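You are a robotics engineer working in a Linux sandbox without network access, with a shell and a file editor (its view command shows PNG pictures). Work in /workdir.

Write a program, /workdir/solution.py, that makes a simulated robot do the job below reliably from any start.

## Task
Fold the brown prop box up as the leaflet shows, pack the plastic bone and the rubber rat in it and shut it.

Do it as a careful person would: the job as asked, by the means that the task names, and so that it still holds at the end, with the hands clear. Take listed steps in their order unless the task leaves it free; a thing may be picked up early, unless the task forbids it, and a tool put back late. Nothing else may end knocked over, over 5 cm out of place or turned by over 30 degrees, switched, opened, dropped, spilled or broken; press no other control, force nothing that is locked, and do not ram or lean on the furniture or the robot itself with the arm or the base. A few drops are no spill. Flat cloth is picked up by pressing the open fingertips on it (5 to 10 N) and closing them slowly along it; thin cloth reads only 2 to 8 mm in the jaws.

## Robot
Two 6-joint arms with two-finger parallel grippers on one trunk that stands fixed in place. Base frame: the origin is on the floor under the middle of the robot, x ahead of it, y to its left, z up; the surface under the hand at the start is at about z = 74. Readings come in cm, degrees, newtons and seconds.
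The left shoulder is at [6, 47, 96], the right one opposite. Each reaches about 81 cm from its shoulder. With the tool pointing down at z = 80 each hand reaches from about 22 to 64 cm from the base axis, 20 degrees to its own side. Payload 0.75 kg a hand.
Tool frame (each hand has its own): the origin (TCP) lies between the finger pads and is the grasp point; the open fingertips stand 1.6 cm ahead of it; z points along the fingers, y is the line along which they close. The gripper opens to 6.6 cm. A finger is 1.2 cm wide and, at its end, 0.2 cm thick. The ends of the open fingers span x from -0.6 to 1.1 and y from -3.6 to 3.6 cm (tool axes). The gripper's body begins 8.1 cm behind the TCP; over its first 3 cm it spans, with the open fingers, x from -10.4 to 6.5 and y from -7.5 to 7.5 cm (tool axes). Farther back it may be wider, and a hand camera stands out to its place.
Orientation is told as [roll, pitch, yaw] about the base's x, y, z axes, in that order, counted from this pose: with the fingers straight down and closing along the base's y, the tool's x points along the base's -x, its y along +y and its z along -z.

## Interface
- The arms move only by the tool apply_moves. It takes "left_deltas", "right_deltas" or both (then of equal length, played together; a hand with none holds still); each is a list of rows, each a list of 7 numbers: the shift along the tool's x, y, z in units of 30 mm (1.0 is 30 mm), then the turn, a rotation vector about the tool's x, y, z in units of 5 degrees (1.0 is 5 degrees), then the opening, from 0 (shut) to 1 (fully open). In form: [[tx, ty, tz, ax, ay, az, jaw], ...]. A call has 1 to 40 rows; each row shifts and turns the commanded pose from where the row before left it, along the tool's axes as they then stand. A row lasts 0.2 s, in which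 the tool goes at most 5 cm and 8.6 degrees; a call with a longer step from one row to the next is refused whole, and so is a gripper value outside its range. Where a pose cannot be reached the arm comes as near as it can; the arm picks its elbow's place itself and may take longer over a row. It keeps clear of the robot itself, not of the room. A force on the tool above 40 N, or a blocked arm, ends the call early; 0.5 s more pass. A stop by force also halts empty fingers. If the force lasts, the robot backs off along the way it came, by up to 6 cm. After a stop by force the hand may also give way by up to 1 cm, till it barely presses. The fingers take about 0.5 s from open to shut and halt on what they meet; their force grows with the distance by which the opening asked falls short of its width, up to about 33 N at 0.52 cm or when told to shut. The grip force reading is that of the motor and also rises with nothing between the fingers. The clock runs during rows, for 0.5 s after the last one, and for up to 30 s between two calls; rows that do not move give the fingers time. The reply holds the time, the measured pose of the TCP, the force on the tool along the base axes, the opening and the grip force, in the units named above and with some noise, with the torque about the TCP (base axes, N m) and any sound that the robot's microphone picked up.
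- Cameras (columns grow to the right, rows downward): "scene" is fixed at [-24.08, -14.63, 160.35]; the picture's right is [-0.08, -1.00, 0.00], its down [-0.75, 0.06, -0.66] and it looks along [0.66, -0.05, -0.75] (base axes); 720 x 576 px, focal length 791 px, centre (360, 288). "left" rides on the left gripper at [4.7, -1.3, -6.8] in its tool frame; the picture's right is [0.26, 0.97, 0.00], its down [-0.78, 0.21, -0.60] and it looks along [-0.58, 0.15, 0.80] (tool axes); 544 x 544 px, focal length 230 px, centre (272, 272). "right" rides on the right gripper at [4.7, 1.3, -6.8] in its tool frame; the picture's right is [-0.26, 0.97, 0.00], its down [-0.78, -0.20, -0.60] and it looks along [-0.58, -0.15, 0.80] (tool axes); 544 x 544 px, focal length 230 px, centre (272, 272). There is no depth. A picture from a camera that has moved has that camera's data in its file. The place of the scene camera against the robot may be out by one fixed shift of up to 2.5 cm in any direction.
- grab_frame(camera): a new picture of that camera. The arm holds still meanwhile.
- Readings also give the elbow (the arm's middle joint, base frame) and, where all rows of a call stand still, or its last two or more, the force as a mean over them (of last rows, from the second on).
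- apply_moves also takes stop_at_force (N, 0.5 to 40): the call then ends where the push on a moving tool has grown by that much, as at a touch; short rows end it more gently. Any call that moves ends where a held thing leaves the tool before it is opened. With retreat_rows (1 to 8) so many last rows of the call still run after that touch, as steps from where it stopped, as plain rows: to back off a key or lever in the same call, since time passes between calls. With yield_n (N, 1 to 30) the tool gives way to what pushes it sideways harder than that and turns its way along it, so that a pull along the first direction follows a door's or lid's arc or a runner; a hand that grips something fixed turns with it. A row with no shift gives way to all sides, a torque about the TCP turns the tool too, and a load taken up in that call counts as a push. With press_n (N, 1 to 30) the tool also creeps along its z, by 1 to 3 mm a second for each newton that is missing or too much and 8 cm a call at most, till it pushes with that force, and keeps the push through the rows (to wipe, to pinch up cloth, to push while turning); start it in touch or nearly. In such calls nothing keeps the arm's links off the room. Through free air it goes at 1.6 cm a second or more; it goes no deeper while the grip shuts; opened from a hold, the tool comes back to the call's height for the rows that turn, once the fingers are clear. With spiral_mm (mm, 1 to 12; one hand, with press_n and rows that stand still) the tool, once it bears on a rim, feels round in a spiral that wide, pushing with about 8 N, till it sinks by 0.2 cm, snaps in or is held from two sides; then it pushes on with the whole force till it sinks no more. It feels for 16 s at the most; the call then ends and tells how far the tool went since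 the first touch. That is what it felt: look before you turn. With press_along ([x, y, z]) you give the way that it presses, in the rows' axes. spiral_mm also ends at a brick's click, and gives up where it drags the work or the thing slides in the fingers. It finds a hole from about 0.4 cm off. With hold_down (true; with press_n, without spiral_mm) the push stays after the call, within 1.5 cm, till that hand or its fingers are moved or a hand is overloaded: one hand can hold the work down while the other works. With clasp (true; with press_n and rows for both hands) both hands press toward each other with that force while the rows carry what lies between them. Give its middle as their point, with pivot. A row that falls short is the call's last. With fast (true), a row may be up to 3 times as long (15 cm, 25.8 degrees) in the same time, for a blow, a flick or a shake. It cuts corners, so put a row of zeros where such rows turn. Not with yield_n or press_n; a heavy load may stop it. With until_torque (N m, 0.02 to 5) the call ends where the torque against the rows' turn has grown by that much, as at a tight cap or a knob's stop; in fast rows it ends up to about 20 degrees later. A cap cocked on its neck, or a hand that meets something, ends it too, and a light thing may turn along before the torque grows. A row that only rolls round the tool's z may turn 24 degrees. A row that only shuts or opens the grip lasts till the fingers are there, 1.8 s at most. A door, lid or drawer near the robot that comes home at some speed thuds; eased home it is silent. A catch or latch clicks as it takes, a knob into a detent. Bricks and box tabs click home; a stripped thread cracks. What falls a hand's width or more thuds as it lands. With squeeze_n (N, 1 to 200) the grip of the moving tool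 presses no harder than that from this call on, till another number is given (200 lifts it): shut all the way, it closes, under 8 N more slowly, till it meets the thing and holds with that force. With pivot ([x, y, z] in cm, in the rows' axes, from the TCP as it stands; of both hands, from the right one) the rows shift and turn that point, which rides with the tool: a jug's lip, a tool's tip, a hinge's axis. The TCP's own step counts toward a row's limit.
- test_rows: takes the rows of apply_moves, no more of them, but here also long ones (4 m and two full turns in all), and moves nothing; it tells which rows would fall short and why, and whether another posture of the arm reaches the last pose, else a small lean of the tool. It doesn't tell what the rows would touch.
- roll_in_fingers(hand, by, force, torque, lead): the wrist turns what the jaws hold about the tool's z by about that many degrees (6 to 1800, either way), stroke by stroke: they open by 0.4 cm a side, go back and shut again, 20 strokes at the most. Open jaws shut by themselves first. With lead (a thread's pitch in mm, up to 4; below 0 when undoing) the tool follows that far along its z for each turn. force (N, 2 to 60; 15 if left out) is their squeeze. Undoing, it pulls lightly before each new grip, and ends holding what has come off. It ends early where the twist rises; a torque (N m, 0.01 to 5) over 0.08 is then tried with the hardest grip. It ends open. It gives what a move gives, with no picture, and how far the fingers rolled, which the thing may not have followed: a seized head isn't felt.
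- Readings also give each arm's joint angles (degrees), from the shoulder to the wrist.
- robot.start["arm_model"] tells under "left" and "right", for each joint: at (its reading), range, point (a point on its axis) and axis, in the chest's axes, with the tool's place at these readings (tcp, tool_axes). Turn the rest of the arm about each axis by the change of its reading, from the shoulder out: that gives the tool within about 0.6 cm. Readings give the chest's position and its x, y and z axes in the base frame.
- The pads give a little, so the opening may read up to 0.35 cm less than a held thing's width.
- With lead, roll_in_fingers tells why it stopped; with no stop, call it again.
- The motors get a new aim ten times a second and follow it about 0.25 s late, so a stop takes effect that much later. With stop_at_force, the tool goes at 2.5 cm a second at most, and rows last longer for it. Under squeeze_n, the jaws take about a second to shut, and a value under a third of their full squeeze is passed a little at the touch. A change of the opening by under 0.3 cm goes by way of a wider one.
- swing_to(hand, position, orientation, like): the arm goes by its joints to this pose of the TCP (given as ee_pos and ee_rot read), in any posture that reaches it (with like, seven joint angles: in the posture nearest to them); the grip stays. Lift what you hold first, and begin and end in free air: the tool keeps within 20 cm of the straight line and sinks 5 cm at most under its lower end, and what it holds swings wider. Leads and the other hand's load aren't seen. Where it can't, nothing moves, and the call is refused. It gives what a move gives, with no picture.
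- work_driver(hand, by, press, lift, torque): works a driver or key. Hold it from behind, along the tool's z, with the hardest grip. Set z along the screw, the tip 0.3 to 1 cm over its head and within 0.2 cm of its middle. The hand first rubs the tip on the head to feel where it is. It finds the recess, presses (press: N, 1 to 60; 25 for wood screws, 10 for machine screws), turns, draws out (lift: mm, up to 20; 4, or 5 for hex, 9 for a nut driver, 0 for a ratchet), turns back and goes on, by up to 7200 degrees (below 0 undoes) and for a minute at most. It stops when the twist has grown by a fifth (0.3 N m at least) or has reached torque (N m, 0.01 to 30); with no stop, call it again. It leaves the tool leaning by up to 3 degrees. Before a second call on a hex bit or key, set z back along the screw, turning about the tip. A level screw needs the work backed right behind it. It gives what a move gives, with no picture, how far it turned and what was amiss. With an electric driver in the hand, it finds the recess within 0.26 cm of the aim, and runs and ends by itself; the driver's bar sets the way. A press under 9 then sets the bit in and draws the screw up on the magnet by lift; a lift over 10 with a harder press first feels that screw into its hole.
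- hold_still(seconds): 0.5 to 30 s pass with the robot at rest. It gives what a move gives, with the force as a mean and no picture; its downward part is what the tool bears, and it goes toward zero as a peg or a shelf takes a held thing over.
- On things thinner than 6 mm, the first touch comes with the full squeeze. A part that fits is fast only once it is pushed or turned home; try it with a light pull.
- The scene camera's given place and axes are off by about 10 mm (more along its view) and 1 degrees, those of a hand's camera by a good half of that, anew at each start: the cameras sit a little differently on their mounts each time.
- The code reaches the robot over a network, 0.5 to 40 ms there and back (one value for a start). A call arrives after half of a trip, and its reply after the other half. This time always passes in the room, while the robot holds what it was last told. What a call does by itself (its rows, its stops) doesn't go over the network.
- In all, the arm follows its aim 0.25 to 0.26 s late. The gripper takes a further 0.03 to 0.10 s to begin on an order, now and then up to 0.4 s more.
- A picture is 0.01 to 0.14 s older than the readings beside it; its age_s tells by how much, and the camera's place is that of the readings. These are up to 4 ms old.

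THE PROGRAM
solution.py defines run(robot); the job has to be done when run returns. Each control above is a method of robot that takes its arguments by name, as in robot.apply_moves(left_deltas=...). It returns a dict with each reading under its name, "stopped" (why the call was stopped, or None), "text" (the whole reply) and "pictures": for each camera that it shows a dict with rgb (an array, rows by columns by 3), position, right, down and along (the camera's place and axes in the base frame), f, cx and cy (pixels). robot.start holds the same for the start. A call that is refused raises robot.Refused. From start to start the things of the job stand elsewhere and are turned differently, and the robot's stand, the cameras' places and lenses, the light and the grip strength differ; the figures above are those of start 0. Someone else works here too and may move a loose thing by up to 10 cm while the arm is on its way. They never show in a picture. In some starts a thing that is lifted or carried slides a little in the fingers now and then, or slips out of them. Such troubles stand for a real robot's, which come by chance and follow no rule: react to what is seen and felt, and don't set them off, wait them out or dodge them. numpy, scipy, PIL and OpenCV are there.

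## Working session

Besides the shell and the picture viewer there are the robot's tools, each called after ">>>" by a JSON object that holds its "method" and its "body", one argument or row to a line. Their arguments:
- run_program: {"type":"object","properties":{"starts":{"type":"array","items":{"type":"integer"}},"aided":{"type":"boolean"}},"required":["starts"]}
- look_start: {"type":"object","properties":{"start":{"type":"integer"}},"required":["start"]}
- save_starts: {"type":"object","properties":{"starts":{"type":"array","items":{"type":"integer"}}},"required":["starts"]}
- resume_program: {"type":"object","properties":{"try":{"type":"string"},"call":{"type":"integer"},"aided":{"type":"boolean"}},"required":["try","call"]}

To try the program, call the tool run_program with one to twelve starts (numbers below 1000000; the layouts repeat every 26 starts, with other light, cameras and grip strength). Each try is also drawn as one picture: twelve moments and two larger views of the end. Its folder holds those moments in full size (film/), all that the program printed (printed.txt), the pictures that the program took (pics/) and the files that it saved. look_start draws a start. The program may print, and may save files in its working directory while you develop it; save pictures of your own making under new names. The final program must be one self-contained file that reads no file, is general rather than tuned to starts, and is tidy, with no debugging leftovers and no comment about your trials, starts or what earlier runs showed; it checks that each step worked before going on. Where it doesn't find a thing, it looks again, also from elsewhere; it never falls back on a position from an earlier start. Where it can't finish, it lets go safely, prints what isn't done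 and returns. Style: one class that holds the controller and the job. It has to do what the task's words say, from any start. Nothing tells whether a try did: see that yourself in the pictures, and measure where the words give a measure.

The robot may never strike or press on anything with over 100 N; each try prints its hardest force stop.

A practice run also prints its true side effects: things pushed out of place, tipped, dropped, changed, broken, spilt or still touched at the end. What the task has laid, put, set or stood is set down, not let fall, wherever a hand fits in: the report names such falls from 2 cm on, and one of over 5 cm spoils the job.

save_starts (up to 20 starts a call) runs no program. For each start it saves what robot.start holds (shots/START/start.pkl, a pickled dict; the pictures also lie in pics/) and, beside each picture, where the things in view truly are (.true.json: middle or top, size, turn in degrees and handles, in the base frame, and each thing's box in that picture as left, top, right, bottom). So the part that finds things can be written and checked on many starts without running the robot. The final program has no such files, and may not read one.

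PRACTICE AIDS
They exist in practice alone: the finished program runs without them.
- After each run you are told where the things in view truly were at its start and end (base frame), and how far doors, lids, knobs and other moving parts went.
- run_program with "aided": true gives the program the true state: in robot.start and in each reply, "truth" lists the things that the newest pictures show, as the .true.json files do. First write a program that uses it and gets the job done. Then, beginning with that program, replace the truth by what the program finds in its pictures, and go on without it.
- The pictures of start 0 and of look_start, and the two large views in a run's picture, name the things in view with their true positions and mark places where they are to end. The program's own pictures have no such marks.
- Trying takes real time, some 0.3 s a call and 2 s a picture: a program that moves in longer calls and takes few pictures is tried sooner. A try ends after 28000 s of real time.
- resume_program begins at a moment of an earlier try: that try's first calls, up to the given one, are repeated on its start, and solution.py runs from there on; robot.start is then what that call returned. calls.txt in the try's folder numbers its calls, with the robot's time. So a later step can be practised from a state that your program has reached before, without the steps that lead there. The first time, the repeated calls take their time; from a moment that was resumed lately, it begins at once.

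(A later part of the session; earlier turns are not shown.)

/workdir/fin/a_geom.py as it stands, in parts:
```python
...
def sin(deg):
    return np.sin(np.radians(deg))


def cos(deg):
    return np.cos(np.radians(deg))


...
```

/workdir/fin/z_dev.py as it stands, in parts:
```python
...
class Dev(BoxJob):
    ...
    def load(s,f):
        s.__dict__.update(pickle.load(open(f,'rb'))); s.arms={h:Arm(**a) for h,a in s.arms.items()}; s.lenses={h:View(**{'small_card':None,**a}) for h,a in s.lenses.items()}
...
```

```bash
cd /workdir; for s in 51 47 27 37 42 26 31 33 46 28; do echo "--- $s"; awk '/== 9 /{f=1} /== 10 /{f=0} f' runs/081_start$s/log.txt | grep -E 'stopped|SETB|== 9|look l' | cut -c1-170 | tail -5; done; echo; awk '/== 9 /{f=1} /== 10 /{f=0} f' runs/081_start51/log.txt | cut -c1-150 | sed -n '8,50p'
```

```text
--- 51
#284   look l ok 78:0.97 (38,-10,15)e(0.4,0.4,1.0) fw=23~1/22 wt=56~3/64 iw=13~4/4
#298   ! stopped in row 3 (left): F at 40 N  (-0.2,6.8,3.5)
#300   ! stopped in row 4 (left): F at 40 N  (-0.2,7.0,3.3)
#302   ! stopped in row 3 (left): F at 40 N  (-0.1,6.8,3.3)
#316   look l ok 194:0.98 (38,-10,15)e(0.3,0.4,0.2) 
--- 47
#296   ! stopped in row 3 (left): F at 40 N  (-0.2,6.9,3.5)
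#298   ! stopped in row 4 (left): F at 40 N  (-0.1,6.9,3.3)
#300   ! stopped in row 3 (left): F at 40 N  (-0.2,7.0,1.9)
#301   ! stopped in row 2 (left): the held thing left the tool (-0.1,-4.9,0.2)
#319   look l ok 95:0.97 (38,-8,9)e(0.3,0.4,0.7) 
--- 27
#281 == 9 locking the front wall t=711 real=1079
#287   look l ok 117:0.94 (37,-9,10)e(-0.1,-0.3,-0.8) wt=54~4/60 iw=15~4/10
#294   look l ok 91:0.88 (37,-9,10)e(-0.1,-0.3,-0.8) fw=24~1/22 iw=15~4/10
#307   ! stopped in row 6 (left): the held thing left the tool (-0.1,7.0,2.5)
#324   look l ok 167:0.94 (37,-9,10)e(-0.1,-0.3,-0.7) 
--- 37
#304   look l ok 104:0.95 (37,-10,7)e(-0.2,-0.4,-0.7) fw=22~1/22 wt=54~4/64 iw=14~4/4
#318   ! stopped in row 6 (left): the held thing left the tool (-0.2,7.1,1.5)
#319   ! stopped in row 3 (left): the held thing left the tool (-0.2,-5.0,0.3)
#321   ! stopped in row 7 (left): the held thing left the tool (-0.5,7.2,0.4)
#335   look l ok 177:0.94 (37,-10,7)e(-0.3,-0.3,-0.9) 
--- 42
#309   ! stopped in row 3 (left): F at 40 N  (-0.2,6.8,3.4)
#311   ! stopped in row 2 (left): the held thing left the tool (-0.2,6.9,3.3)
#313   ! stopped in row 5 (left): the held thing left the tool (-0.1,6.9,1.3)
#315   ! stopped in row 4 (left): the held thing left the tool (-0.1,7.1,0.8)
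#329   look l ok 146:0.98 (39,-9,10)e(-0.3,-0.2,-0.4) 
--- 26
#378   look l ok 121:0.96 (34,-4,3)e(0.3,0.1,-0.2) wt=54~3/66 iw=13~4/1
#385   look l ok 137:0.98 (34,-4,3)e(0.4,0.2,-0.2) fw=21~1/22 wt=55~3/65 iw=13~4/1
#398   ! stopped in row 6 (left): the held thing left the tool (-0.4,7.1,2.7)
#402   ! stopped in row 5 (left): the held thing left the tool (-0.2,7.1,0.6)
#416   look l ok 174:0.95 (34,-4,3)e(0.2,0.2,0.6) 
--- 31
#286   look l ok 110:0.96 (38,-9,10)e(-0.3,0.2,0.7) wt=51~3/62 iw=11~4/1
#293   look l ok 93:0.99 (38,-9,10)e(-0.2,0.2,0.6) fw=21~1/21 wt=53~3/62 iw=11~4/1
#307   ! stopped in row 6 (left): F at 40 N  (-0.2,6.8,2.6)
#309   ! stopped in row 3 (left): the held thing left the tool (-0.3,7.0,2.3)
#324   look l ok 164:0.96 (38,-8,9)e(-0.3,0.2,0.2) 
--- 33
#268   look l ok 113:0.93 (38,-9,15)e(0.1,-0.3,-0.4) wt=57~4/65 iw=13~4/6
#275   look l ok 93:0.91 (38,-8,15)e(0.3,-0.3,-0.4) fw=21~1/22 wt=58~4/63 iw=13~4/6
#290   ! stopped in row 7 (left): the held thing left the tool (-0.3,7.1,0.2)
#293   ! stopped in row 7 (left): F at 40 N  (-0.2,7.6,0.2)
#306   look l ok 172:0.95 (38,-8,15)e(0.2,-0.2,-0.2) 
--- 46
#293 == 9 locking the front wall t=726 real=1025
#306   look l ok 122:0.95 (36,-8,17)e(-0.1,-0.1,-0.2) 
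#311   look l ok 92:0.96 (36,-8,17)e(0.0,-0.1,-0.1) 
#318   look l ok 67:0.94 (36,-8,17)e(-0.1,-0.2,0.0) fw=23~1/23
#348   look l ok 122:0.98 (36,-8,17)e(0.0,-0.1,0.3) 
--- 28
#304   look l ok 150:0.97 (34,-10,6)e(0.3,0.4,0.1) lfe=93~1/82
#309   look l ok 105:0.98 (34,-10,6)e(0.3,0.3,0.1) lfe=93~2/82
#316   look l ok 82:0.94 (34,-10,6)e(0.3,0.3,-0.1) lfe=92~2/82 fw=22~1/21
#330   ! stopped in row 6 (left): the held thing left the tool (-0.2,7.1,1.6)
#346   look l ok 154:0.95 (34,-10,6)e(0.2,0.4,0.2) 

#254     l (-0.1,39.6,8.0) e(-0.1,0.1,0.0) r(0.0,0.0,-0.1) j0.0 w1.5 F(0,1,-10) 
#255     l (11.3,38.5,8.0) e(-0.1,-0.1,0.0) r(-0.2,0.3,0.1) j0.0 w1.5 F(-14,16,1) 
#256     l (11.3,38.5,0.6) e(-0.1,-0.1,-0.1) r(-0.1,0.3,0.0) j0.0 w1.5 F(2,-4,5) 
#257     l (11.4,38.6,10.7) e(0.0,0.0,0.1) r(-0.4,0.2,0.0) j6.6 w6.6 F(3,-4,-8) 
#259   sight plastic bone True (45.7,13.7,150.0) (-0.1,0.4,0.0)
#259  drag (38,-25,5) -> (38,-10,12)
#262   look r ok 159:0.96 (38,-25,5)e(0.6,0.4,0.4) wt=53~4/64 iw=16~4/4
#263     r (8.4,-1.9,9.0) e(0.0,0.1,0.0) r(0.2,-0.4,0.0) j4.0 w4.6 F(-17,-1,2) 
#264     r (8.2,-1.8,3.0) e(-0.2,0.2,0.0) r(0.3,0.1,0.1) j4.0 w4.5 F(4,1,5) 
#265     r (8.5,-1.8,3.4) e(0.1,0.2,0.3) r(0.1,0.2,0.1) j0.0 w0.2 F(-3,1,-2) 
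#266     r (9.5,14.4,3.3) e(-0.3,0.1,0.2) r(-0.3,0.0,0.2) j0.0 w0.2 F(-19,-9,5) 
#267     r (8.3,-2.0,10.3) e(-0.1,0.0,0.3) r(0.0,0.0,0.1) j4.0 w4.0 F(-4,-1,-8) 
#269   look r ok 166:0.99 (38,-10,15)e(0.5,0.5,1.1) wt=53~4/64 iw=16~4/4
#272   look l ok 123:0.98 (38,-10,15)e(0.5,0.5,1.2) wt=54~3/64 iw=15~4/4
#274     r (0.0,-5.0,1.4) e(0.0,0.0,0.2) r(-0.2,-0.5,0.2) j0.0 w0.0 F(4,1,6) 
#275     r (0.0,-5.0,0.3) e(0.0,0.0,0.1) r(-0.2,-0.3,0.4) j0.0 w0.1 F(-5,-2,27) 
#277   look l ok 95:0.97 (38,-10,15)e(0.4,0.3,1.0) wt=55~3/64 iw=14~4/4
#278     l (-0.1,16.0,6.6) e(-0.1,0.1,0.0) r(0.0,-0.1,-0.3) j3.2 w3.2 F(-5,14,3) 
#279     l (0.0,14.5,2.8) e(0.0,-0.1,0.0) r(-0.2,0.1,-0.2) j0.0 w0.2 F(-4,11,5) 
#280     l (0.0,12.2,6.3) e(0.0,-0.4,0.4) r(-1.2,-0.1,-0.2) j0.0 w0.2 F(-6,29,-3) 
#282     l (0.1,12.9,10.0) e(0.1,0.0,0.1) r(-0.1,0.2,-0.2) j3.2 w3.2 F(-1,2,-9) 
#284   look l ok 78:0.97 (38,-10,15)e(0.4,0.4,1.0) fw=23~1/22 wt=56~3/64 iw=13~4/4
#285     l (-0.1,15.2,1.1) e(-0.1,0.2,-0.1) r(0.6,0.1,0.0) j0.0 w0.0 F(-1,-2,6) 
#286     l (0.2,12.1,2.4) e(0.2,0.0,0.1) r(0.0,0.1,0.1) j0.0 w0.0 F(2,6,-11) 
#287     l (0.2,11.1,3.3) e(0.2,0.2,-0.1) r(0.4,0.2,0.1) j0.0 w0.0 F(2,4,-13) 
#288     l (-0.1,9.3,4.0) e(-0.1,0.1,-0.1) r(0.2,-0.1,-0.2) j0.0 w0.0 F(-4,17,7) 
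#290     l (0.0,15.4,5.2) e(0.0,0.1,0.0) r(0.1,0.0,0.0) j4.3 w4.3 F(5,-13,-11) 
#291     l (-0.1,11.9,5.3) e(-0.1,0.0,-0.1) r(0.4,-0.1,-0.1) j4.3 w4.3 F(-4,11,8) 
#292     l (-0.1,10.2,5.2) e(-0.1,0.0,-0.1) r(0.4,0.0,-0.3) j4.3 w4.3 F(-4,13,7) 
#293     l (-0.2,8.5,5.2) e(-0.2,-0.1,0.1) r(-0.2,0.0,-0.3) j4.1 w4.2 F(-2,15,9) 
#294     l (-0.3,7.8,4.6) e(-0.3,0.0,0.0) r(-0.1,0.2,-0.3) j4.4 w4.5 F(-3,14,8) 
#295     l (-0.3,7.4,4.2) e(-0.3,-0.1,0.1) r(0.0,0.2,-0.2) j4.2 w4.3 F(-5,15,8) 
#296     l (-0.3,7.2,3.6) e(-0.3,0.0,0.0) r(-0.2,0.1,-0.4) j4.2 w4.3 F(-5,20,9) 
#297     l (-0.2,7.0,3.6) e(-0.2,-0.1,1.0) r(-0.5,0.1,-0.6) j3.8 w3.9 F(-7,32,19) 
#298   ! stopped in row 3 (left): F at 40 N  (-0.2,6.8,3.5)
#300   ! stopped in row 4 (left): F at 40 N  (-0.2,7.0,3.3)
#302   ! stopped in row 3 (left): F at 40 N  (-0.1,6.8,3.3)
#303     l (-0.1,6.9,3.2) e(-0.1,-0.3,1.7) r(-2.1,-0.2,0.0) j3.4 w3.5 F(5,-13,1) 
#304     l (-0.3,7.1,0.1) e(-0.3,-0.2,-0.1) r(0.0,-0.1,0.0) j3.3 w3.4 F(-3,15,14) 
#305     l (-0.4,7.4,0.1) e(-0.4,-0.2,-0.1) r(-0.4,0.0,-0.1) j2.4 w2.5 F(9,-36,-1) 
#306     l (-0.3,7.8,0.1) e(-0.3,-0.2,-0.1) r(-0.3,0.0,-0.1) j1.6 w1.8 F(2,-16,1) 
#307     l (-0.3,8.2,0.1) e(-0.3,-0.1,0.0) r(0.1,0.0,-0.2) j0.8 w1.0 F(5,-27,-1) 
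#308     l (-0.3,8.3,0.2) e(-0.3,-0.1,0.0) r(-0.1,0.0,-0.2) j0.0 w0.9 F(7,-30,0) 
```

```bash
cd /workdir; python3 vw.py 081_start49 276 317 323 357 359 361 && python3 -c "
import cv2,glob,numpy as np
fs=sorted(glob.glob('runs/081_start49/film/*'));print(fs)"; sed -n '/def joints_for/,/^def /p;/^def inverse/,/^def /p' fin/a_geom.py; grep -n "front ear\|'inner wall'\|'wall top'\|'front wall'" fin/a_geom.py
```

```text
def inverse(hand, tcp, tool):
    """Joint angles, elbow and shoulder-to-wrist distance for any array of poses."""
    d = tcp - HAND * tool[..., 2] - SHOULDER[hand]
    reach = np.linalg.norm(d, axis=-1)
    r = np.clip(reach, 5, UPPER_ARM + FOREARM - .01)
    rise = np.degrees(np.arcsin(d[..., 2] / np.maximum(reach, 1e-6))
                      + np.arccos((UPPER_ARM ** 2 + r * r - FOREARM ** 2) / (2 * UPPER_ARM * r)))
    bend = np.degrees(np.arccos((r * r - UPPER_ARM ** 2 - FOREARM ** 2) / (2 * UPPER_ARM * FOREARM)))
    yaw = atan2(d[..., 1], d[..., 0])
    m = np.swapaxes(about(2, yaw) @ about(1, bend - rise), -1, -2) @ tool @ FLANGE.T
    q = np.stack([yaw, ELBOW_ZERO - rise, bend + 90 - ELBOW_ZERO, atan2(m[..., 1, 0], -m[..., 2, 0]),
                  np.degrees(np.arccos(np.clip(m[..., 0, 0], -1, 1))), atan2(m[..., 0, 1], m[..., 0, 2])], -1)
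    elbow = SHOULDER[hand] + UPPER_ARM * np.stack([cos(rise) * cos(yaw), cos(rise) * sin(yaw), sin(rise)], -1)
    return q, elbow, reach


def joints_for(hand, tcp, tool, near=None):
def joints_for(hand, tcp, tool, near=None):
    """Joint angles for one pose (the wrist posture nearest to `near`), or None out of reach."""
    q, _, reach = inverse(hand, tcp, tool)
    if reach > UPPER_ARM + FOREARM + 1:
        return None
    if near is None:
        return q
    flipped = q * [1, 1, 1, 1, -1, 1] + [0, 0, 0, 180, 0, 180]
    return min((near + wrap(x - near) for x in (q, flipped)), key=lambda x: abs(x - near).sum())


def joint_margin(q):
207:    'left front ear': ('left side', (0, 8.33), (1, 0), FRONT_EAR),
208:    'right front ear': ('right side', (0, 8.33), (1, 0), mirrored(FRONT_EAR)),
211:    'front wall': ('base', (0, 8.67), (1, 0), [(-8.15, 8.67), (8.15, 8.67), (8.15, 13.56), (-8.15, 13.56)]),
212:    'wall top': ('front wall', (0, 13.56), (1, 0), [(-7.85, 13.56), (7.85, 13.56), (7.85, 14.24), (-7.85, 14.24)]),
213:    'inner wall': ('wall top', (0, 14.24), (1, 0), [(-7.85, 14.24), (7.85, 14.24), (7.66, 18.82), (-7.66, 18.82)]),
276:                if beyond and parent not in beyond or beyond and name == 'inner wall':
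278:                if name == 'inner wall' and normal[1] > .9 and TABS[0] < abs(p[0]) < TABS[1]:Traceback (most recent call last):
  File "/workdir/vw.py", line 17, in <module>
    d,shot=load(run,a); s=job(d); ok=s.update(shot); im=shot[1]['rgb'][...,::-1].copy()
                                     ~~~~~~~~^^^^^^
  File "/workdir/solution.py", line 1422, in update
    fit = self.interpret(shot, view, self.doubt)
  File "/workdir/solution.py", line 1409, in interpret
    change, left, hits, share = fit_box(view, folds, prior)
                                ~~~~~~~^^^^^^^^^^^^^^^^^^^^
  File "/workdir/solution.py", line 2262, in fit_box
    s=Dev.it; r=plain_fit(view,folds,prior); s.fits.append(r); s.scanned=np.flatnonzero(np.diag(prior)[6:]>16); return r
      ^^^^^^
AttributeError: type object 'Dev' has no attribute 'it'
```

View /workdir/v/a.png

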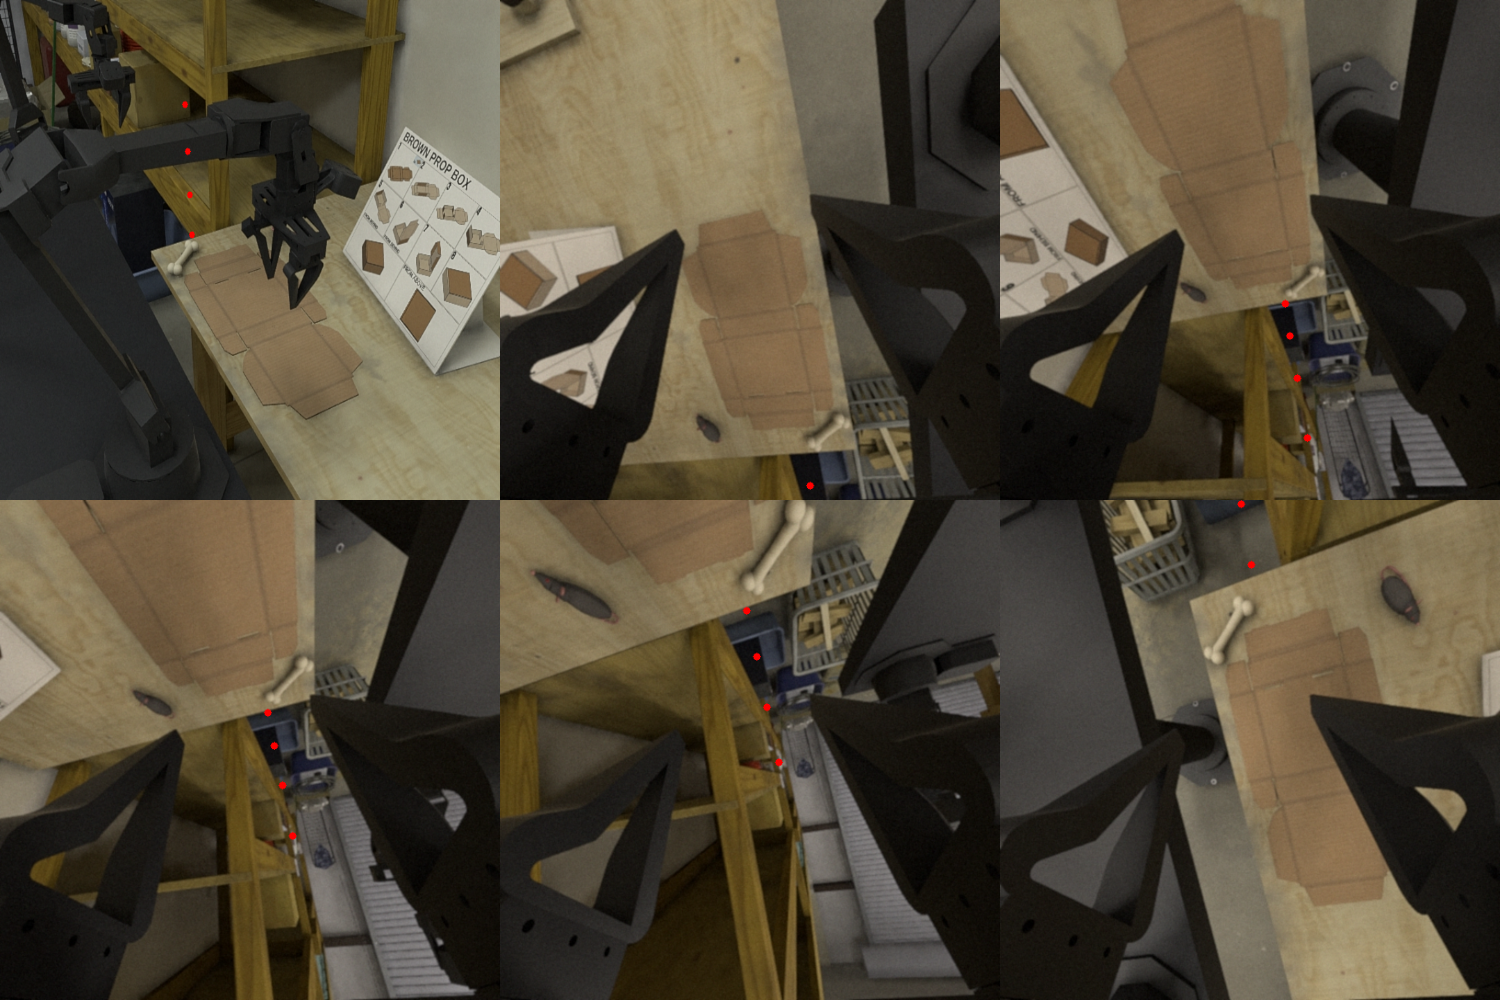

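```bash
cd /workdir; cat > raw.py <<'E'
import sys,pickle,cv2,numpy as np
ims=[]
for a in sys.argv[1:]:
    if '_' in a: run=a; continue
    d=pickle.load(open(f'runs/{run}/shot{int(a):03d}.pkl','rb')); im=cv2.imdecode(d['shot'][1]['rgb'],1)[...,::-1].copy()
    im=cv2.resize(im,(540,540)); cv2.putText(im,a,(5,20),0,.7,(255,0,0),2); ims.append(im)
while len(ims)%3 and len(ims)>3: ims.append(0*ims[0])
cv2.imwrite('v/a.png',np.vstack([np.hstack(ims[i:i+3]) for i in range(0,len(ims),3)]))
E
python3 raw.py 081_start49 276 317 323 357 359 361
```

```text
(no output)
```

View /workdir/v/a.png

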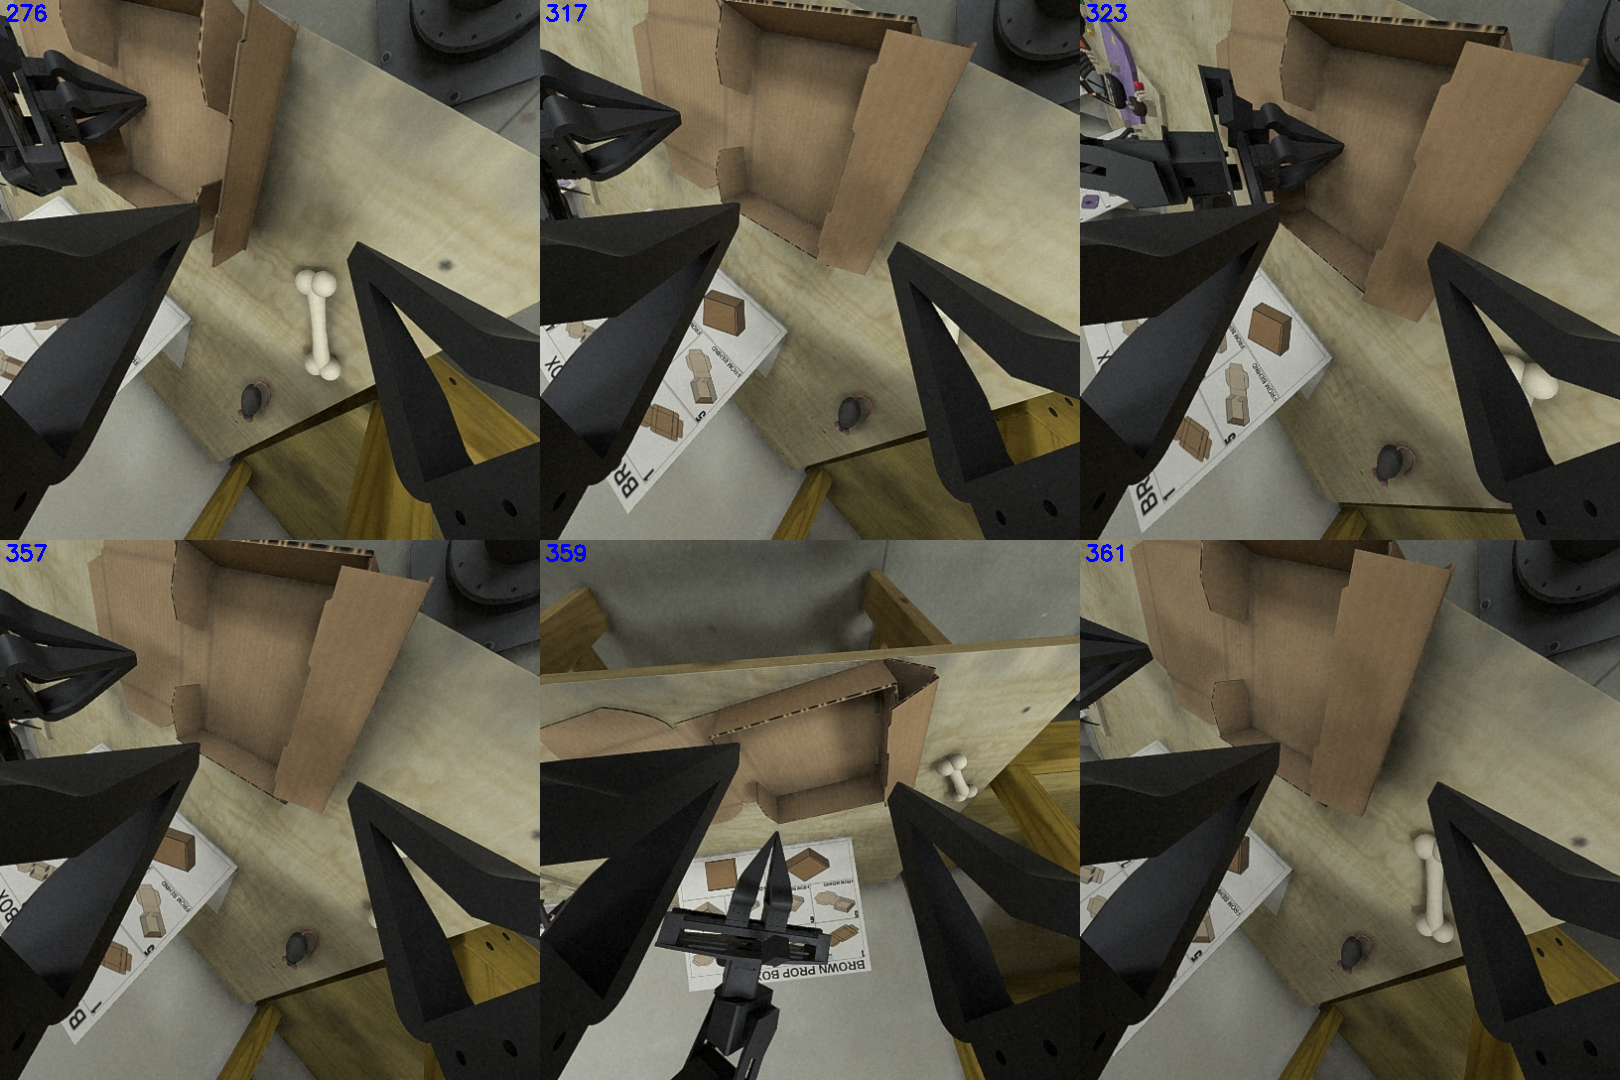

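```bash
cd /workdir; cat > t53.py <<'E'
import glob,re,numpy as np
for f in sorted(glob.glob('runs/08[1]_start*/log.txt')+glob.glob('runs/07[5-9]_start*/log.txt')):
    L=open(f).read().split('\n'); st=None; pos=None; last=''; out=[]
    for i,l in enumerate(L):
        m=re.search(r'== (\d+) ',l)
        if m: st=int(m.group(1))
        m=re.search(r'look r ok.*?\((-?\d+),(-?\d+),(-?\d+)\)e',l)
        if m: pos=np.array(list(map(float,m.groups())))
        m=re.search(r'stroke \S+ \S+ (\S+ \S+ \S+)',l)
        if m: last=m.group(1)
        if 'overbend' in l and st in (2,3):
            n=next((x for x in L[i+1:] if 'look r ok' in x),None)
            if not n: continue
            p=np.array(list(map(float,re.search(r'\((-?\d+),(-?\d+),(-?\d+)\)e',n).groups())))
            a=re.search((r' rs=' if st==2 else r' ls=')+r'(\d+)~\d+/(\d+)',n)
            d=(p-pos)[:2]@[np.cos(np.radians(p[2])),np.sin(np.radians(p[2]))]
            out.append(f"{'rl'[st-2]}[{last}] {l.split()[-1]}>{a and a.group(2)} d{d:.0f}")
    if out: print(f[5:17],' | '.join(out)[:230])
E
python3 t53.py
```

```text
078_start13/ r[(0,1) 18 -1] 69>None d-1 | r[(0,1) 18 -1] 76>None d0
078_start23/ r[(0,-1) 12 -1] 74>None d0
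078_start31/ r[(0,-1) 12 -1] 70>None d-1
078_start36/ r[(0,-1) 18 -1] 73>None d-1
078_start4/l r[(0,1) 18 -1] 76>None d0
078_start40/ r[(0,1) 18 -1] 60>None d0
078_start51/ r[(0,1) 18 -1] 71>None d0 | r[(0,1) 18 -1] 86>None d0
078_start62/ r[(0,1) 12 -1] 70>None d0
078_start66/ r[(0,1) 18 -1] 70>None d-1
078_start9/l r[(0,-1) 12 -1] 71>None d0 | r[(0,-1) 12 -1] 84>None d-1
079_start13/ r[(0,1) 16 1] 70>85 d1 | l[(0,-1) 10 -1] 70>83 d-1
079_start18/ r[(0,1) 10 1] 71>86 d1 | l[(0,1) 10 1] 69>81 d-1 | l[(0,1) 10 1] 80>84 d-1
079_start19/ r[(0,1) 10 1] 71>85 d2 | l[(0,-1) 10 -1] 70>81 d-1
079_start2/l r[(0,-1) 10 1] 72>87 d1 | l[(0,-1) 10 -1] 68>82 d-1
079_start21/ r[(0,1) 16 -1] 69>86 d0 | l[(0,-1) 10 -1] 70>84 d-1
079_start29/ r[(0,-1) 10 1] 70>85 d1 | l[(0,-1) 10 -1] 71>83 d-3
079_start36/ r[(0,1) 16 1] 73>87 d0 | l[(0,1) 10 1] 68>85 d-1
079_start4/l r[(0,1) 16 1] 72>87 d1 | l[(0,-1) 10 -1] 73>85 d-4
079_start40/ r[(0,1) 10 1] 73>85 d1 | l[(0,-1) 10 -1] 67>83 d-1
079_start51/ r[(0,1) 16 1] 72>87 d1 | l[(0,-1) 10 -1] 66>82 d-1
079_start6/l r[(0,1) 10 1] 71>88 d1 | l[(0,-1) 10 -1] 70>83 d0
079_start8/l r[(0,-1) 10 -1] 69>86 d2 | l[(0,-1) 10 -1] 70>82 d-2
081_start26/ r[(0,1) 10 1] 74>84 d1 | l[(0,1) 10 1] 71>82 d-1
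081_start27/ r[(0,1) 16 -1] 71>86 d0 | l[(0,-1) 10 -1] 69>83 d0
081_start28/ r[(0,1) 10 1] 72>87 d1 | l[(0,-1) 10 -1] 69>83 d-1
081_start29/ r[(0,-1) 10 1] 72>81 d2 | r[(0,-1) 10 1] 81>82 d1 | l[(0,-1) 16 -1] 68>68 d-4 | l[(0,-1) 16 -1] 68>68 d-3 | l[(0,-1) 16 -1] 69>68 d-4 | l[(0,-1) 16 -1] 69>68 d-3 | l[(0,-1) 16 -1] 70>68 d-4 | l[(0,-1) 16 -1] 69>68 d-4
081_start31/ r[(0,1) 10 1] 72>84 d2 | l[(0,-1) 10 -1] 71>83 d-1
081_start33/ r[(0,1) 16 -1] 70>85 d0 | l[(0,-1) 10 -1] 73>85 d-1
081_start37/ r[(0,-1) 10 1] 73>86 d0 | l[(0,-1) 10 -1] 72>83 d-1
081_start42/ r[(0,-1) 10 1] 72>86 d0 | l[(0,-1) 10 -1] 69>80 d-1 | l[(0,-1) 10 -1] 80>84 d0
081_start46/ r[(0,-1) 10 1] 75>87 d0 | l[(0,-1) 10 -1] 70>82 d-1
081_start47/ r[(0,1) 16 -1] 72>84 d1 | l[(0,-1) 10 -1] 73>84 d-1
081_start49/ r[(0,1) 16 -1] 70>84 d1 | l[(0,-1) 10 -1] 72>82 d-1
081_start51/ r[(0,1) 16 1] 74>88 d1 | l[(0,-1) 10 -1] 69>84 d0
```

```bash
cd /workdir; awk '/== 15 /{f=1} /== 16 /{f=0} f' runs/081_start37/log.txt | grep -v -E '^#[0-9]+     [lr] ' | cut -c1-170 | head -50; echo; grep -B6 -A3 SETBACK runs/081_start42/log.txt | cut -c1-200;  echo; grep -B22 -A8 'SETBACK raising the right lid' runs/081_start28/log.txt | cut -c1-170
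```

```text
#524 == 15 packing the plastic bone t=1270 real=1756
#524  carry plastic bone 0.8 left (46,-7,-76) (0.4,0.3,-0.9)
#524  carry plastic bone 0.8 left (46,-7,-76) (0.4,0.3,-0.9)
#525   ! stopped in row 3 (left): F at 40 N  (1.3,7.9,12.4)
#526   ! stopped in row 3 (left): F at 40 N  (1.5,8.6,12.9)
#528   sight plastic bone False  
#530   sight plastic bone False  
#533   sight plastic bone True (43.8,26.3,30.0) (0.9,0.0,-4.0)
#533  carry plastic bone 0.8 left (46,-7,-76) (0.4,0.2,-0.9)
#535   ! left OUT: row 3 (row 3: the arm would meet the other arm; short by 0.8 cm and 0.0 degrees) (2.1,31.4,4.7)
#536   ! left OUT: row 2 (row 2: the arm would meet the other arm; short by 0.7 cm and 0.0 degrees) (2.1,31.4,3.8)
#537   ! left OUT: row 1 (row 1: the arm would meet the other arm; short by 0.9 cm and 1.0 degrees) (2.1,31.7,3.0)
#538   ! left OUT: row 1 (row 1: the arm would meet the other arm; short by 1.6 cm and 1.0 degrees) (2.1,31.7,3.0)
#539   ! left OUT: row 1 (row 1: the arm would meet the other arm; short by 2.5 cm and 1.0 degrees) (2.1,31.7,3.0)
#540   ! left OUT: row 2 (row 2: the arm would meet the other arm; short by 0.9 cm and 0.0 degrees) (2.0,31.7,3.1)
#541   ! left OUT: row 1 (row 1: the arm would meet the other arm; short by 0.9 cm and 1.0 degrees) (2.0,31.6,3.2)
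#542   ! left OUT: row 1 (row 1: the arm would meet the other arm; short by 1.9 cm and 0.0 degrees) (2.0,31.5,3.2)
#543   ! left OUT: row 1 (row 1: the arm would meet the other arm; short by 2.9 cm and 1.0 degrees) (2.0,31.5,3.2)
#544   ! left OUT: row 1 (row 1: the arm would meet the other arm; short by 0.3 cm and 0.0 degrees) (2.1,31.4,3.5)
#545   ! left OUT: row 1 (row 1: the arm would meet the other arm; short by 0.7 cm and 1.0 degrees) (2.0,31.3,3.5)
#546   ! left OUT: row 1 (row 1: the arm would meet the other arm; short by 1.0 cm and 0.0 degrees) (2.2,31.2,3.5)
#547   ! left OUT: row 1 (row 1: the arm would meet the other arm; short by 1.4 cm and 0.0 degrees) (2.2,31.6,2.9)
#548   ! left OUT: row 1 (row 1: the arm would meet the other arm; short by 2.5 cm and 1.0 degrees) (2.2,31.7,2.9)
#549   ! left OUT: row 1 (row 1: the arm would meet the other arm; short by 0.6 cm and 0.0 degrees) (2.2,31.7,2.8)
#550   ! left OUT: row 1 (row 1: the arm would meet the other arm; short by 1.1 cm and 0.0 degrees) (2.2,31.7,2.8)
#551   ! left OUT: row 1 (row 1: the arm would meet the other arm; short by 1.7 cm and 1.0 degrees) (2.1,31.8,2.7)
#552   ! left OUT: row 1 (row 1: the arm would meet the other arm; short by 2.4 cm and 1.0 degrees) (2.1,31.8,2.7)
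#553   ! left OUT: row 1 (row 1: the arm would meet the other arm; short by 2.4 cm and 1.0 degrees) (2.1,31.9,2.7)
#554   ! left OUT: row 1 (row 1: the arm would meet the other arm; short by 2.2 cm and 1.0 degrees) (2.1,31.9,2.7)
#555   ! left OUT: row 1 (row 1: the arm would meet the other arm; short by 2.2 cm and 1.0 degrees) (2.1,31.9,2.6)
#556   ! left OUT: row 1 (row 1: the arm would meet the other arm; short by 2.2 cm and 1.0 degrees) (2.1,31.9,2.6)
#557   ! left OUT: row 1 (row 1: the arm would meet the other arm; short by 0.3 cm and 0.0 degrees) (2.1,31.9,2.6)
#561   sight plastic bone False  
#564   sight plastic bone True (43.8,26.2,30.0) (0.9,-0.1,-4.0)
#564  carry plastic bone 0.8 left (46,-7,-76) (0.4,0.2,-0.9)
#564  carry plastic bone 0.8 left (46,-7,-76) (0.4,0.2,-0.9)
#567   sight plastic bone False  
#569   sight plastic bone False  
#572   sight plastic bone True (43.5,26.2,30.0) (0.6,-0.1,-4.0)
#572  carry plastic bone 0.8 left (46,-7,-76) (0.4,0.2,-0.9)
#573   ! left OUT: row 30 (row 30: the arm would meet the other arm; short by 2.2 cm and 0.0 degrees) (2.3,31.8,10.5)
#574   ! left OUT: row 1 (row 1: the arm would meet the other arm; short by 1.6 cm and 0.0 degrees) (2.2,31.8,10.4)
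#575   ! left OUT: row 1 (row 1: the arm would meet the other arm; short by 3.2 cm and 0.0 degrees) (2.2,31.9,10.4)
#576   ! left OUT: row 1 (row 1: the arm would meet the other arm; short by 4.8 cm and 0.0 degrees) (2.2,31.9,10.3)
#577   ! left OUT: row 1 (row 1: the arm would meet the other arm; short by 4.6 cm and 0.0 degrees) (2.2,31.9,10.3)
#578   ! left OUT: row 1 (row 1: the arm would meet the other arm; short by 1.0 cm and 0.0 degrees) (2.2,31.9,10.3)
#579   ! left OUT: row 1 (row 1: the arm would meet the other arm; short by 2.0 cm and 0.0 degrees) (2.2,31.9,10.3)
#580   ! left OUT: row 1 (row 1: the arm would meet the other arm; short by 2.9 cm and 0.0 degrees) (2.2,31.9,10.3)
#581   ! left OUT: row 1 (row 1: the arm would meet the other arm; short by 3.7 cm and 0.0 degrees) (2.2,31.9,10.3)
#582   ! left OUT: row 1 (row 1: the arm would meet the other arm; short by 4.6 cm and 0.0 degrees) (2.2,32.0,10.3)

#32   look r ok 214:0.99 (38,-1,4)e(-0.7,0.3,0.5) 
#32 == 2 raising the right side t=69 real=84
#32  drag (38,-1,4) -> (40,-24,6)
#34   look r ok 81:0.96 (38,-1,5)e(-0.7,0.3,0.5) 
#41   look r ok 78:0.84 (40,-19,5)e(-0.8,0.3,-0.3) 
#43   look r ok 145:0.97 (40,-19,5)e(-0.9,0.6,-0.2) 
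#43 == SETBACK raising the right side the right hand cannot reach its work 
#46   look r ok 143:0.92 (40,-19,5)e(-0.7,0.4,0.1) 
#46 == 2 raising the right side t=106 real=137
#48   look r ok 144:0.95 (40,-19,5)e(-0.8,0.4,0.0) 

#450   ! stopped in row 4 (right): F at 40 N  (-9.2,-23.2,0.1)
#451   ! stopped in row 5 (right): F at 40 N  (-9.1,-23.2,0.2)
#453  stroke 2 sq3 (0,-1) 12 1 peak None slid-0.4
#455   look r ok 85:0.97 (41,-10,4)e(0.2,0.6,0.2) rlw=4~3/2
#457   look r ok 90:0.96 (41,-10,4)e(0.3,0.6,0.2) 
#460   ! stopped in row 4 (right): F at 40 N  (-9.3,-23.0,0.1)
#461   ! stopped in row 4 (right): F at 42 N  (-9.2,-23.1,0.2)
#462   ! stopped in row 4 (right): F at 40 N  (-8.9,-23.0,0.2)
#464  stroke 2 sq4 (0,-1) 12 1 peak None slid-0.4
#466   look r ok 82:0.96 (41,-10,5)e(0.1,0.6,0.1) rlw=4~3/1
#468   look r ok 91:0.96 (41,-10,5)e(0.2,0.5,0.2) 
#472   ! stopped in row 8 (right): F at 40 N  (-8.4,-23.1,1.7)
#475  stroke 2 sq5 (0,-1) 12 1 peak None slid-0.5
#477   look r ok 81:0.99 (41,-10,5)e(0.2,0.6,0.3) rlw=19~2/17
#479   look r ok 92:0.95 (42,-10,5)e(0.2,0.6,0.3) 
#481   ! stopped in row 9 (right): F at 45 N  (-8.8,-23.2,0.3)
#483   ! stopped in row 4 (right): F at 40 N  (-9.4,-23.2,0.1)
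#484   ! stopped in row 4 (right): F at 40 N  (-9.3,-23.3,0.1)
#485   ! stopped in row 5 (right): F at 40 N  (-9.0,-23.3,0.1)
#487  stroke 18 sq6 (0,-1) 12 1 peak None slid-0.8
#489   look r ok 78:0.91 (42,-10,6)e(0.3,0.2,-0.2) rbe=87~1/88 rlw=16~2/19
#491   look r ok 93:0.94 (42,-10,6)e(0.3,0.3,0.0) 
#491 == SETBACK raising the right lid wing the right lid wing does not stay up 
#494   look r ok 135:0.85 (42,-10,6)e(0.3,0.4,0.0) 
#494 == 11 raising the right lid wing t=1167 real=1656
#496   look r ok 94:0.95 (42,-10,6)e(0.3,0.5,-0.1) 
#499   ! stopped in row 4 (right): F at 43 N  (-9.2,-23.1,0.1)
#501   ! stopped in row 11 (right): F at 40 N  (-7.9,-23.0,1.7)
#502   ! stopped in row 3 (right): F at 40 N  (-7.9,-23.0,1.7)
#503   ! stopped in row 3 (right): F at 40 N  (-7.9,-23.0,1.8)
#506  stroke 17 sq0 (0,-1) 12 1 peak 75 slid-0.7
```

```bash
cd /workdir; awk '/== 14 /{f=1} /== 16 /{f=0} f' runs/081_start37/log.txt | grep -v 'would meet the other' | cut -c1-150 | head -90; sed -n '520,530p' runs/081_start37/calls.txt;  grep -c 'other arm' runs/08[01]*/log.txt runs/079*/log.txt | grep -v ':0'
```

```text
#499 == 14 packing the rubber rat t=1224 real=1704
#499  carry rubber rat 0.5 left (40,-7,-76) (0.6,-0.2,-0.8)
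#499  carry rubber rat 0.5 left (40,-7,-76) (0.6,-0.2,-0.8)
#502   sight rubber rat True (66.6,14.9,30.0) (0.4,-0.8,-9.0)
#502  carry rubber rat 0.1 left (40,-7,-76) (0.6,-0.1,-0.8)
#504     l (23.7,18.3,4.9) e(0.0,-0.3,0.2) r(-0.5,-0.3,-0.2) j6.6 w6.6 F(6,-4,6) 
#505     l (25.1,18.1,1.9) e(-0.1,-0.2,0.1) r(-0.3,0.3,-0.1) j6.6 w6.6 F(-28,19,9) 
#506     l (25.5,18.0,1.6) e(0.3,-0.3,0.6) r(-0.5,-0.5,-0.2) j0.0 w3.1 F(-13,9,6) 
#507   ! stopped in row 5 (left): the held thing left the tool (25.4,18.2,7.5)
#508     l (25.4,18.2,9.9) e(0.2,-0.1,1.3) r(-0.8,-1.1,-0.1) j0.0 w0.0 F(26,-20,-7) 
#509     l (25.0,18.5,9.5) e(-0.2,0.2,-0.5) r(0.7,0.6,-0.3) j4.9 w4.9 F(-4,3,-9) 
#511   sight rubber rat True (66.6,15.5,36.0) (0.3,-0.7,-4.0)
#511  carry rubber rat -0.5 left (40,-7,-76) (0.6,0.0,-0.8)
#511  carry rubber rat -0.5 left (40,-7,-76) (0.6,0.0,-0.8)
#513   sight rubber rat True (66.6,15.2,36.0) (0.3,-1.0,-4.0)
#513  carry rubber rat -0.5 left (40,-7,-76) (0.6,0.0,-0.8)
#515     l (24.0,18.7,4.8) e(0.3,0.0,0.0) r(-0.4,-0.3,0.3) j6.6 w6.6 F(6,-4,5) 
#516     l (25.2,18.6,1.8) e(0.0,0.0,0.1) r(0.2,0.0,-0.1) j6.6 w6.6 F(-20,13,10) 
#517     l (25.6,18.5,1.4) e(0.4,-0.2,0.3) r(-0.2,-0.5,0.0) j0.0 w4.3 F(-25,18,10) 
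#518     l (25.4,18.7,8.4) e(0.1,0.1,-0.2) r(0.3,0.1,0.1) j0.0 w4.3 F(5,-4,-8) 
#519     l (-2.8,-1.0,8.1) e(-0.2,0.3,-0.5) r(0.4,-0.2,-0.7) j0.0 w4.3 F(-20,23,2) 
#520   look l ok 95:0.97 (43,-5,4)e(-0.2,-0.1,-0.7) 
#521     l (-2.7,-1.4,1.7) e(-0.1,-0.1,0.2) r(-0.2,-0.1,-0.9) j0.0 w4.3 F(-17,22,10) 
#522     l (-2.9,-1.1,11.1) e(-0.3,0.2,-0.4) r(0.5,-0.4,-1.0) j6.6 w6.6 F(-4,4,-10) 
#524   look l ok 182:0.94 (43,-6,4)e(-0.1,-0.5,-0.2) 
#524   sight rubber rat False  
#524 == 15 packing the plastic bone t=1270 real=1756
#524  carry plastic bone 0.8 left (46,-7,-76) (0.4,0.3,-0.9)
#524  carry plastic bone 0.8 left (46,-7,-76) (0.4,0.3,-0.9)
#525   ! stopped in row 3 (left): F at 40 N  (1.3,7.9,12.4)
#526   ! stopped in row 3 (left): F at 40 N  (1.5,8.6,12.9)
#528   sight plastic bone False  
#530   sight plastic bone False  
#533   sight plastic bone True (43.8,26.3,30.0) (0.9,0.0,-4.0)
#533  carry plastic bone 0.8 left (46,-7,-76) (0.4,0.2,-0.9)
#535     l (2.1,31.4,4.7) e(0.5,0.0,1.0) r(-0.6,-0.3,0.6) j6.6 w6.6 F(4,-2,7) 
#539     l (2.1,31.7,3.0) e(-0.6,-0.2,2.4) r(0.3,0.1,0.1) j6.6 w6.6 F(-7,5,7) 
#540     l (2.0,31.7,3.1) e(-0.1,1.2,-0.7) r(0.6,0.4,0.1) j6.6 w6.6 F(1,2,-10) 
#543     l (2.0,31.5,3.2) e(-1.2,0.5,2.6) r(0.3,0.3,0.0) j6.6 w6.6 F(-4,3,-2) 
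#544     l (2.1,31.4,3.5) e(0.9,-0.9,-0.2) r(-0.1,-0.2,0.1) j6.6 w6.6 F(11,-9,-9) 
#548     l (2.2,31.7,2.9) e(-0.1,-1.2,2.3) r(-0.5,-0.7,-0.3) j6.6 w6.6 F(1,0,6) 
#556     l (2.1,31.9,2.6) e(-0.2,-0.9,2.0) r(-0.4,-0.4,0.2) j0.0 w0.0 F(-1,1,5) 
#558     l (2.2,31.8,10.2) e(0.1,-0.1,0.2) r(0.1,0.1,0.0) j1.8 w1.8 F(-1,3,-12) 
#561   sight plastic bone False  
#564   sight plastic bone True (43.8,26.2,30.0) (0.9,-0.1,-4.0)
#564  carry plastic bone 0.8 left (46,-7,-76) (0.4,0.2,-0.9)
#564  carry plastic bone 0.8 left (46,-7,-76) (0.4,0.2,-0.9)
#567   sight plastic bone False  
#569   sight plastic bone False  
#572   sight plastic bone True (43.5,26.2,30.0) (0.6,-0.1,-4.0)
#572  carry plastic bone 0.8 left (46,-7,-76) (0.4,0.2,-0.9)
#577     l (2.2,31.9,10.3) e(0.9,0.6,6.6) r(-0.2,-0.4,-0.2) j6.6 w6.6 F(-1,0,5) 
#586     l (2.2,32.0,10.2) e(-0.2,0.1,9.6) r(0.0,-0.3,-0.1) j6.6 w6.6 F(-2,1,4) 
#590     l (2.2,32.0,10.2) e(0.5,1.6,6.4) r(0.0,-0.2,-0.1) j6.6 w6.6 F(-2,2,3) 
#599     l (2.2,32.0,10.1) e(-0.7,1.1,9.5) r(0.0,-0.2,-0.2) j6.6 w6.6 F(-3,2,3) 
#603     l (2.2,32.0,10.1) e(1.3,-0.1,6.3) r(0.1,-0.2,-0.1) j6.6 w6.6 F(-2,2,4) 
#612     l (2.2,32.1,10.0) e(0.2,-0.7,9.4) r(0.1,-0.1,-0.1) j6.6 w6.6 F(-2,1,2) 
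#621     l (2.2,32.1,9.9) e(0.2,-0.7,9.3) r(0.0,-0.1,0.0) j0.0 w0.0 F(0,-2,2) 
#622     l (2.1,32.1,10.0) e(-0.1,0.1,-1.0) r(0.2,0.1,0.1) j1.8 w1.8 F(-2,1,-1) 
#627   sight plastic bone False  
#630   sight plastic bone True (43.5,26.1,30.0) (0.6,-0.2,-4.0)
#630  carry plastic bone 0.8 left (46,-7,-76) (0.4,0.2,-0.9)
#630  carry plastic bone 0.8 left (46,-7,-76) (0.4,0.2,-0.9)
#633   sight plastic bone False  
#635   sight plastic bone False  
#638   sight plastic bone True (43.5,26.1,30.0) (0.6,-0.2,-4.0)
#638  carry plastic bone 0.8 left (46,-7,-76) (0.4,0.2,-0.9)
#643     l (2.5,31.5,9.8) e(1.2,0.3,6.0) r(-0.4,-0.9,0.2) j6.6 w6.6 F(2,-1,7) 
#652     l (2.5,31.5,9.7) e(0.0,-0.2,9.1) r(-0.2,-0.8,0.3) j6.6 w6.6 F(0,1,7) 
#656     l (2.4,31.6,9.6) e(0.7,1.3,5.8) r(-0.2,-0.7,0.2) j6.6 w6.6 F(0,1,5) 
#665     l (2.4,31.6,9.5) e(-0.5,0.8,8.9) r(-0.1,-0.6,0.2) j6.6 w6.6 F(0,2,5) 
#668     l (2.4,31.6,9.5) e(1.5,-0.5,5.7) r(-0.1,-0.6,0.2) j6.6 w6.6 F(-1,2,5) 
#677     l (2.4,31.7,9.4) e(0.4,-1.0,8.8) r(0.0,-0.6,0.2) j6.6 w6.6 F(0,2,4) 
#686     l (2.4,31.7,9.4) e(0.4,-1.0,8.8) r(0.0,-0.5,0.1) j0.0 w0.0 F(-1,3,3) 
#687     l (2.5,31.5,10.7) e(0.2,-0.1,0.3) r(0.1,0.0,-0.1) j1.8 w1.8 F(-2,2,-10) 
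#690   sight plastic bone False  
#693   sight plastic bone True (43.8,26.3,30.0) (0.9,0.0,-4.0)
#693  carry plastic bone 0.8 left (46,-7,-76) (0.4,0.2,-0.9)
#693  carry plastic bone 0.8 left (46,-7,-76) (0.4,0.2,-0.9)
#696   sight plastic bone False  
#698   sight plastic bone False  
#701   sight plastic bone True (43.5,26.0,30.0) (0.6,-0.3,-4.0)
#701  carry plastic bone 0.8 left (46,-7,-76) (0.4,0.2,-0.9)
#706     l (2.4,31.5,9.7) e(1.1,0.4,6.0) r(-0.8,-0.7,-0.4) j6.6 w6.6 F(0,1,6) 
#715     l (2.3,31.6,9.6) e(-0.1,-0.1,9.0) r(-0.7,-0.5,-0.3) j6.6 w6.6 F(0,1,5) 
#719     l (2.3,31.6,9.6) e(0.6,1.4,5.8) r(-0.6,-0.5,-0.4) j6.6 w6.6 F(0,2,4) 
#728     l (2.3,31.6,9.5) e(-0.5,0.9,8.9) r(-0.6,-0.3,-0.3) j6.6 w6.6 F(-1,2,5) 
#731     l (2.2,31.6,9.4) e(1.4,-0.4,5.7) r(-0.6,-0.3,-0.3) j6.6 w6.6 F(0,2,5) 
#740     l (2.2,31.6,9.4) e(0.3,-0.9,8.8) r(-0.5,-0.3,-0.4) j6.6 w6.6 F(-1,3,4) 
#749     l (2.2,31.6,9.2) e(0.2,-0.9,8.6) r(-0.6,0.1,-0.5) j0.0 w0.0 F(-4,4,2) 
520 1263.3 s grab_frame
521 1264.7 s apply_moves
522 1268.0 s apply_moves
523 1269.8 s apply_moves
524 1269.8 s grab_frame
525 1271.2 s apply_moves
526 1272.3 s apply_moves
527 1276.4 s apply_moves
528 1276.4 s grab_frame
529 1280.1 s apply_moves
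530 1280.1 s grab_frame
runs/081_start37/log.txt:171
```

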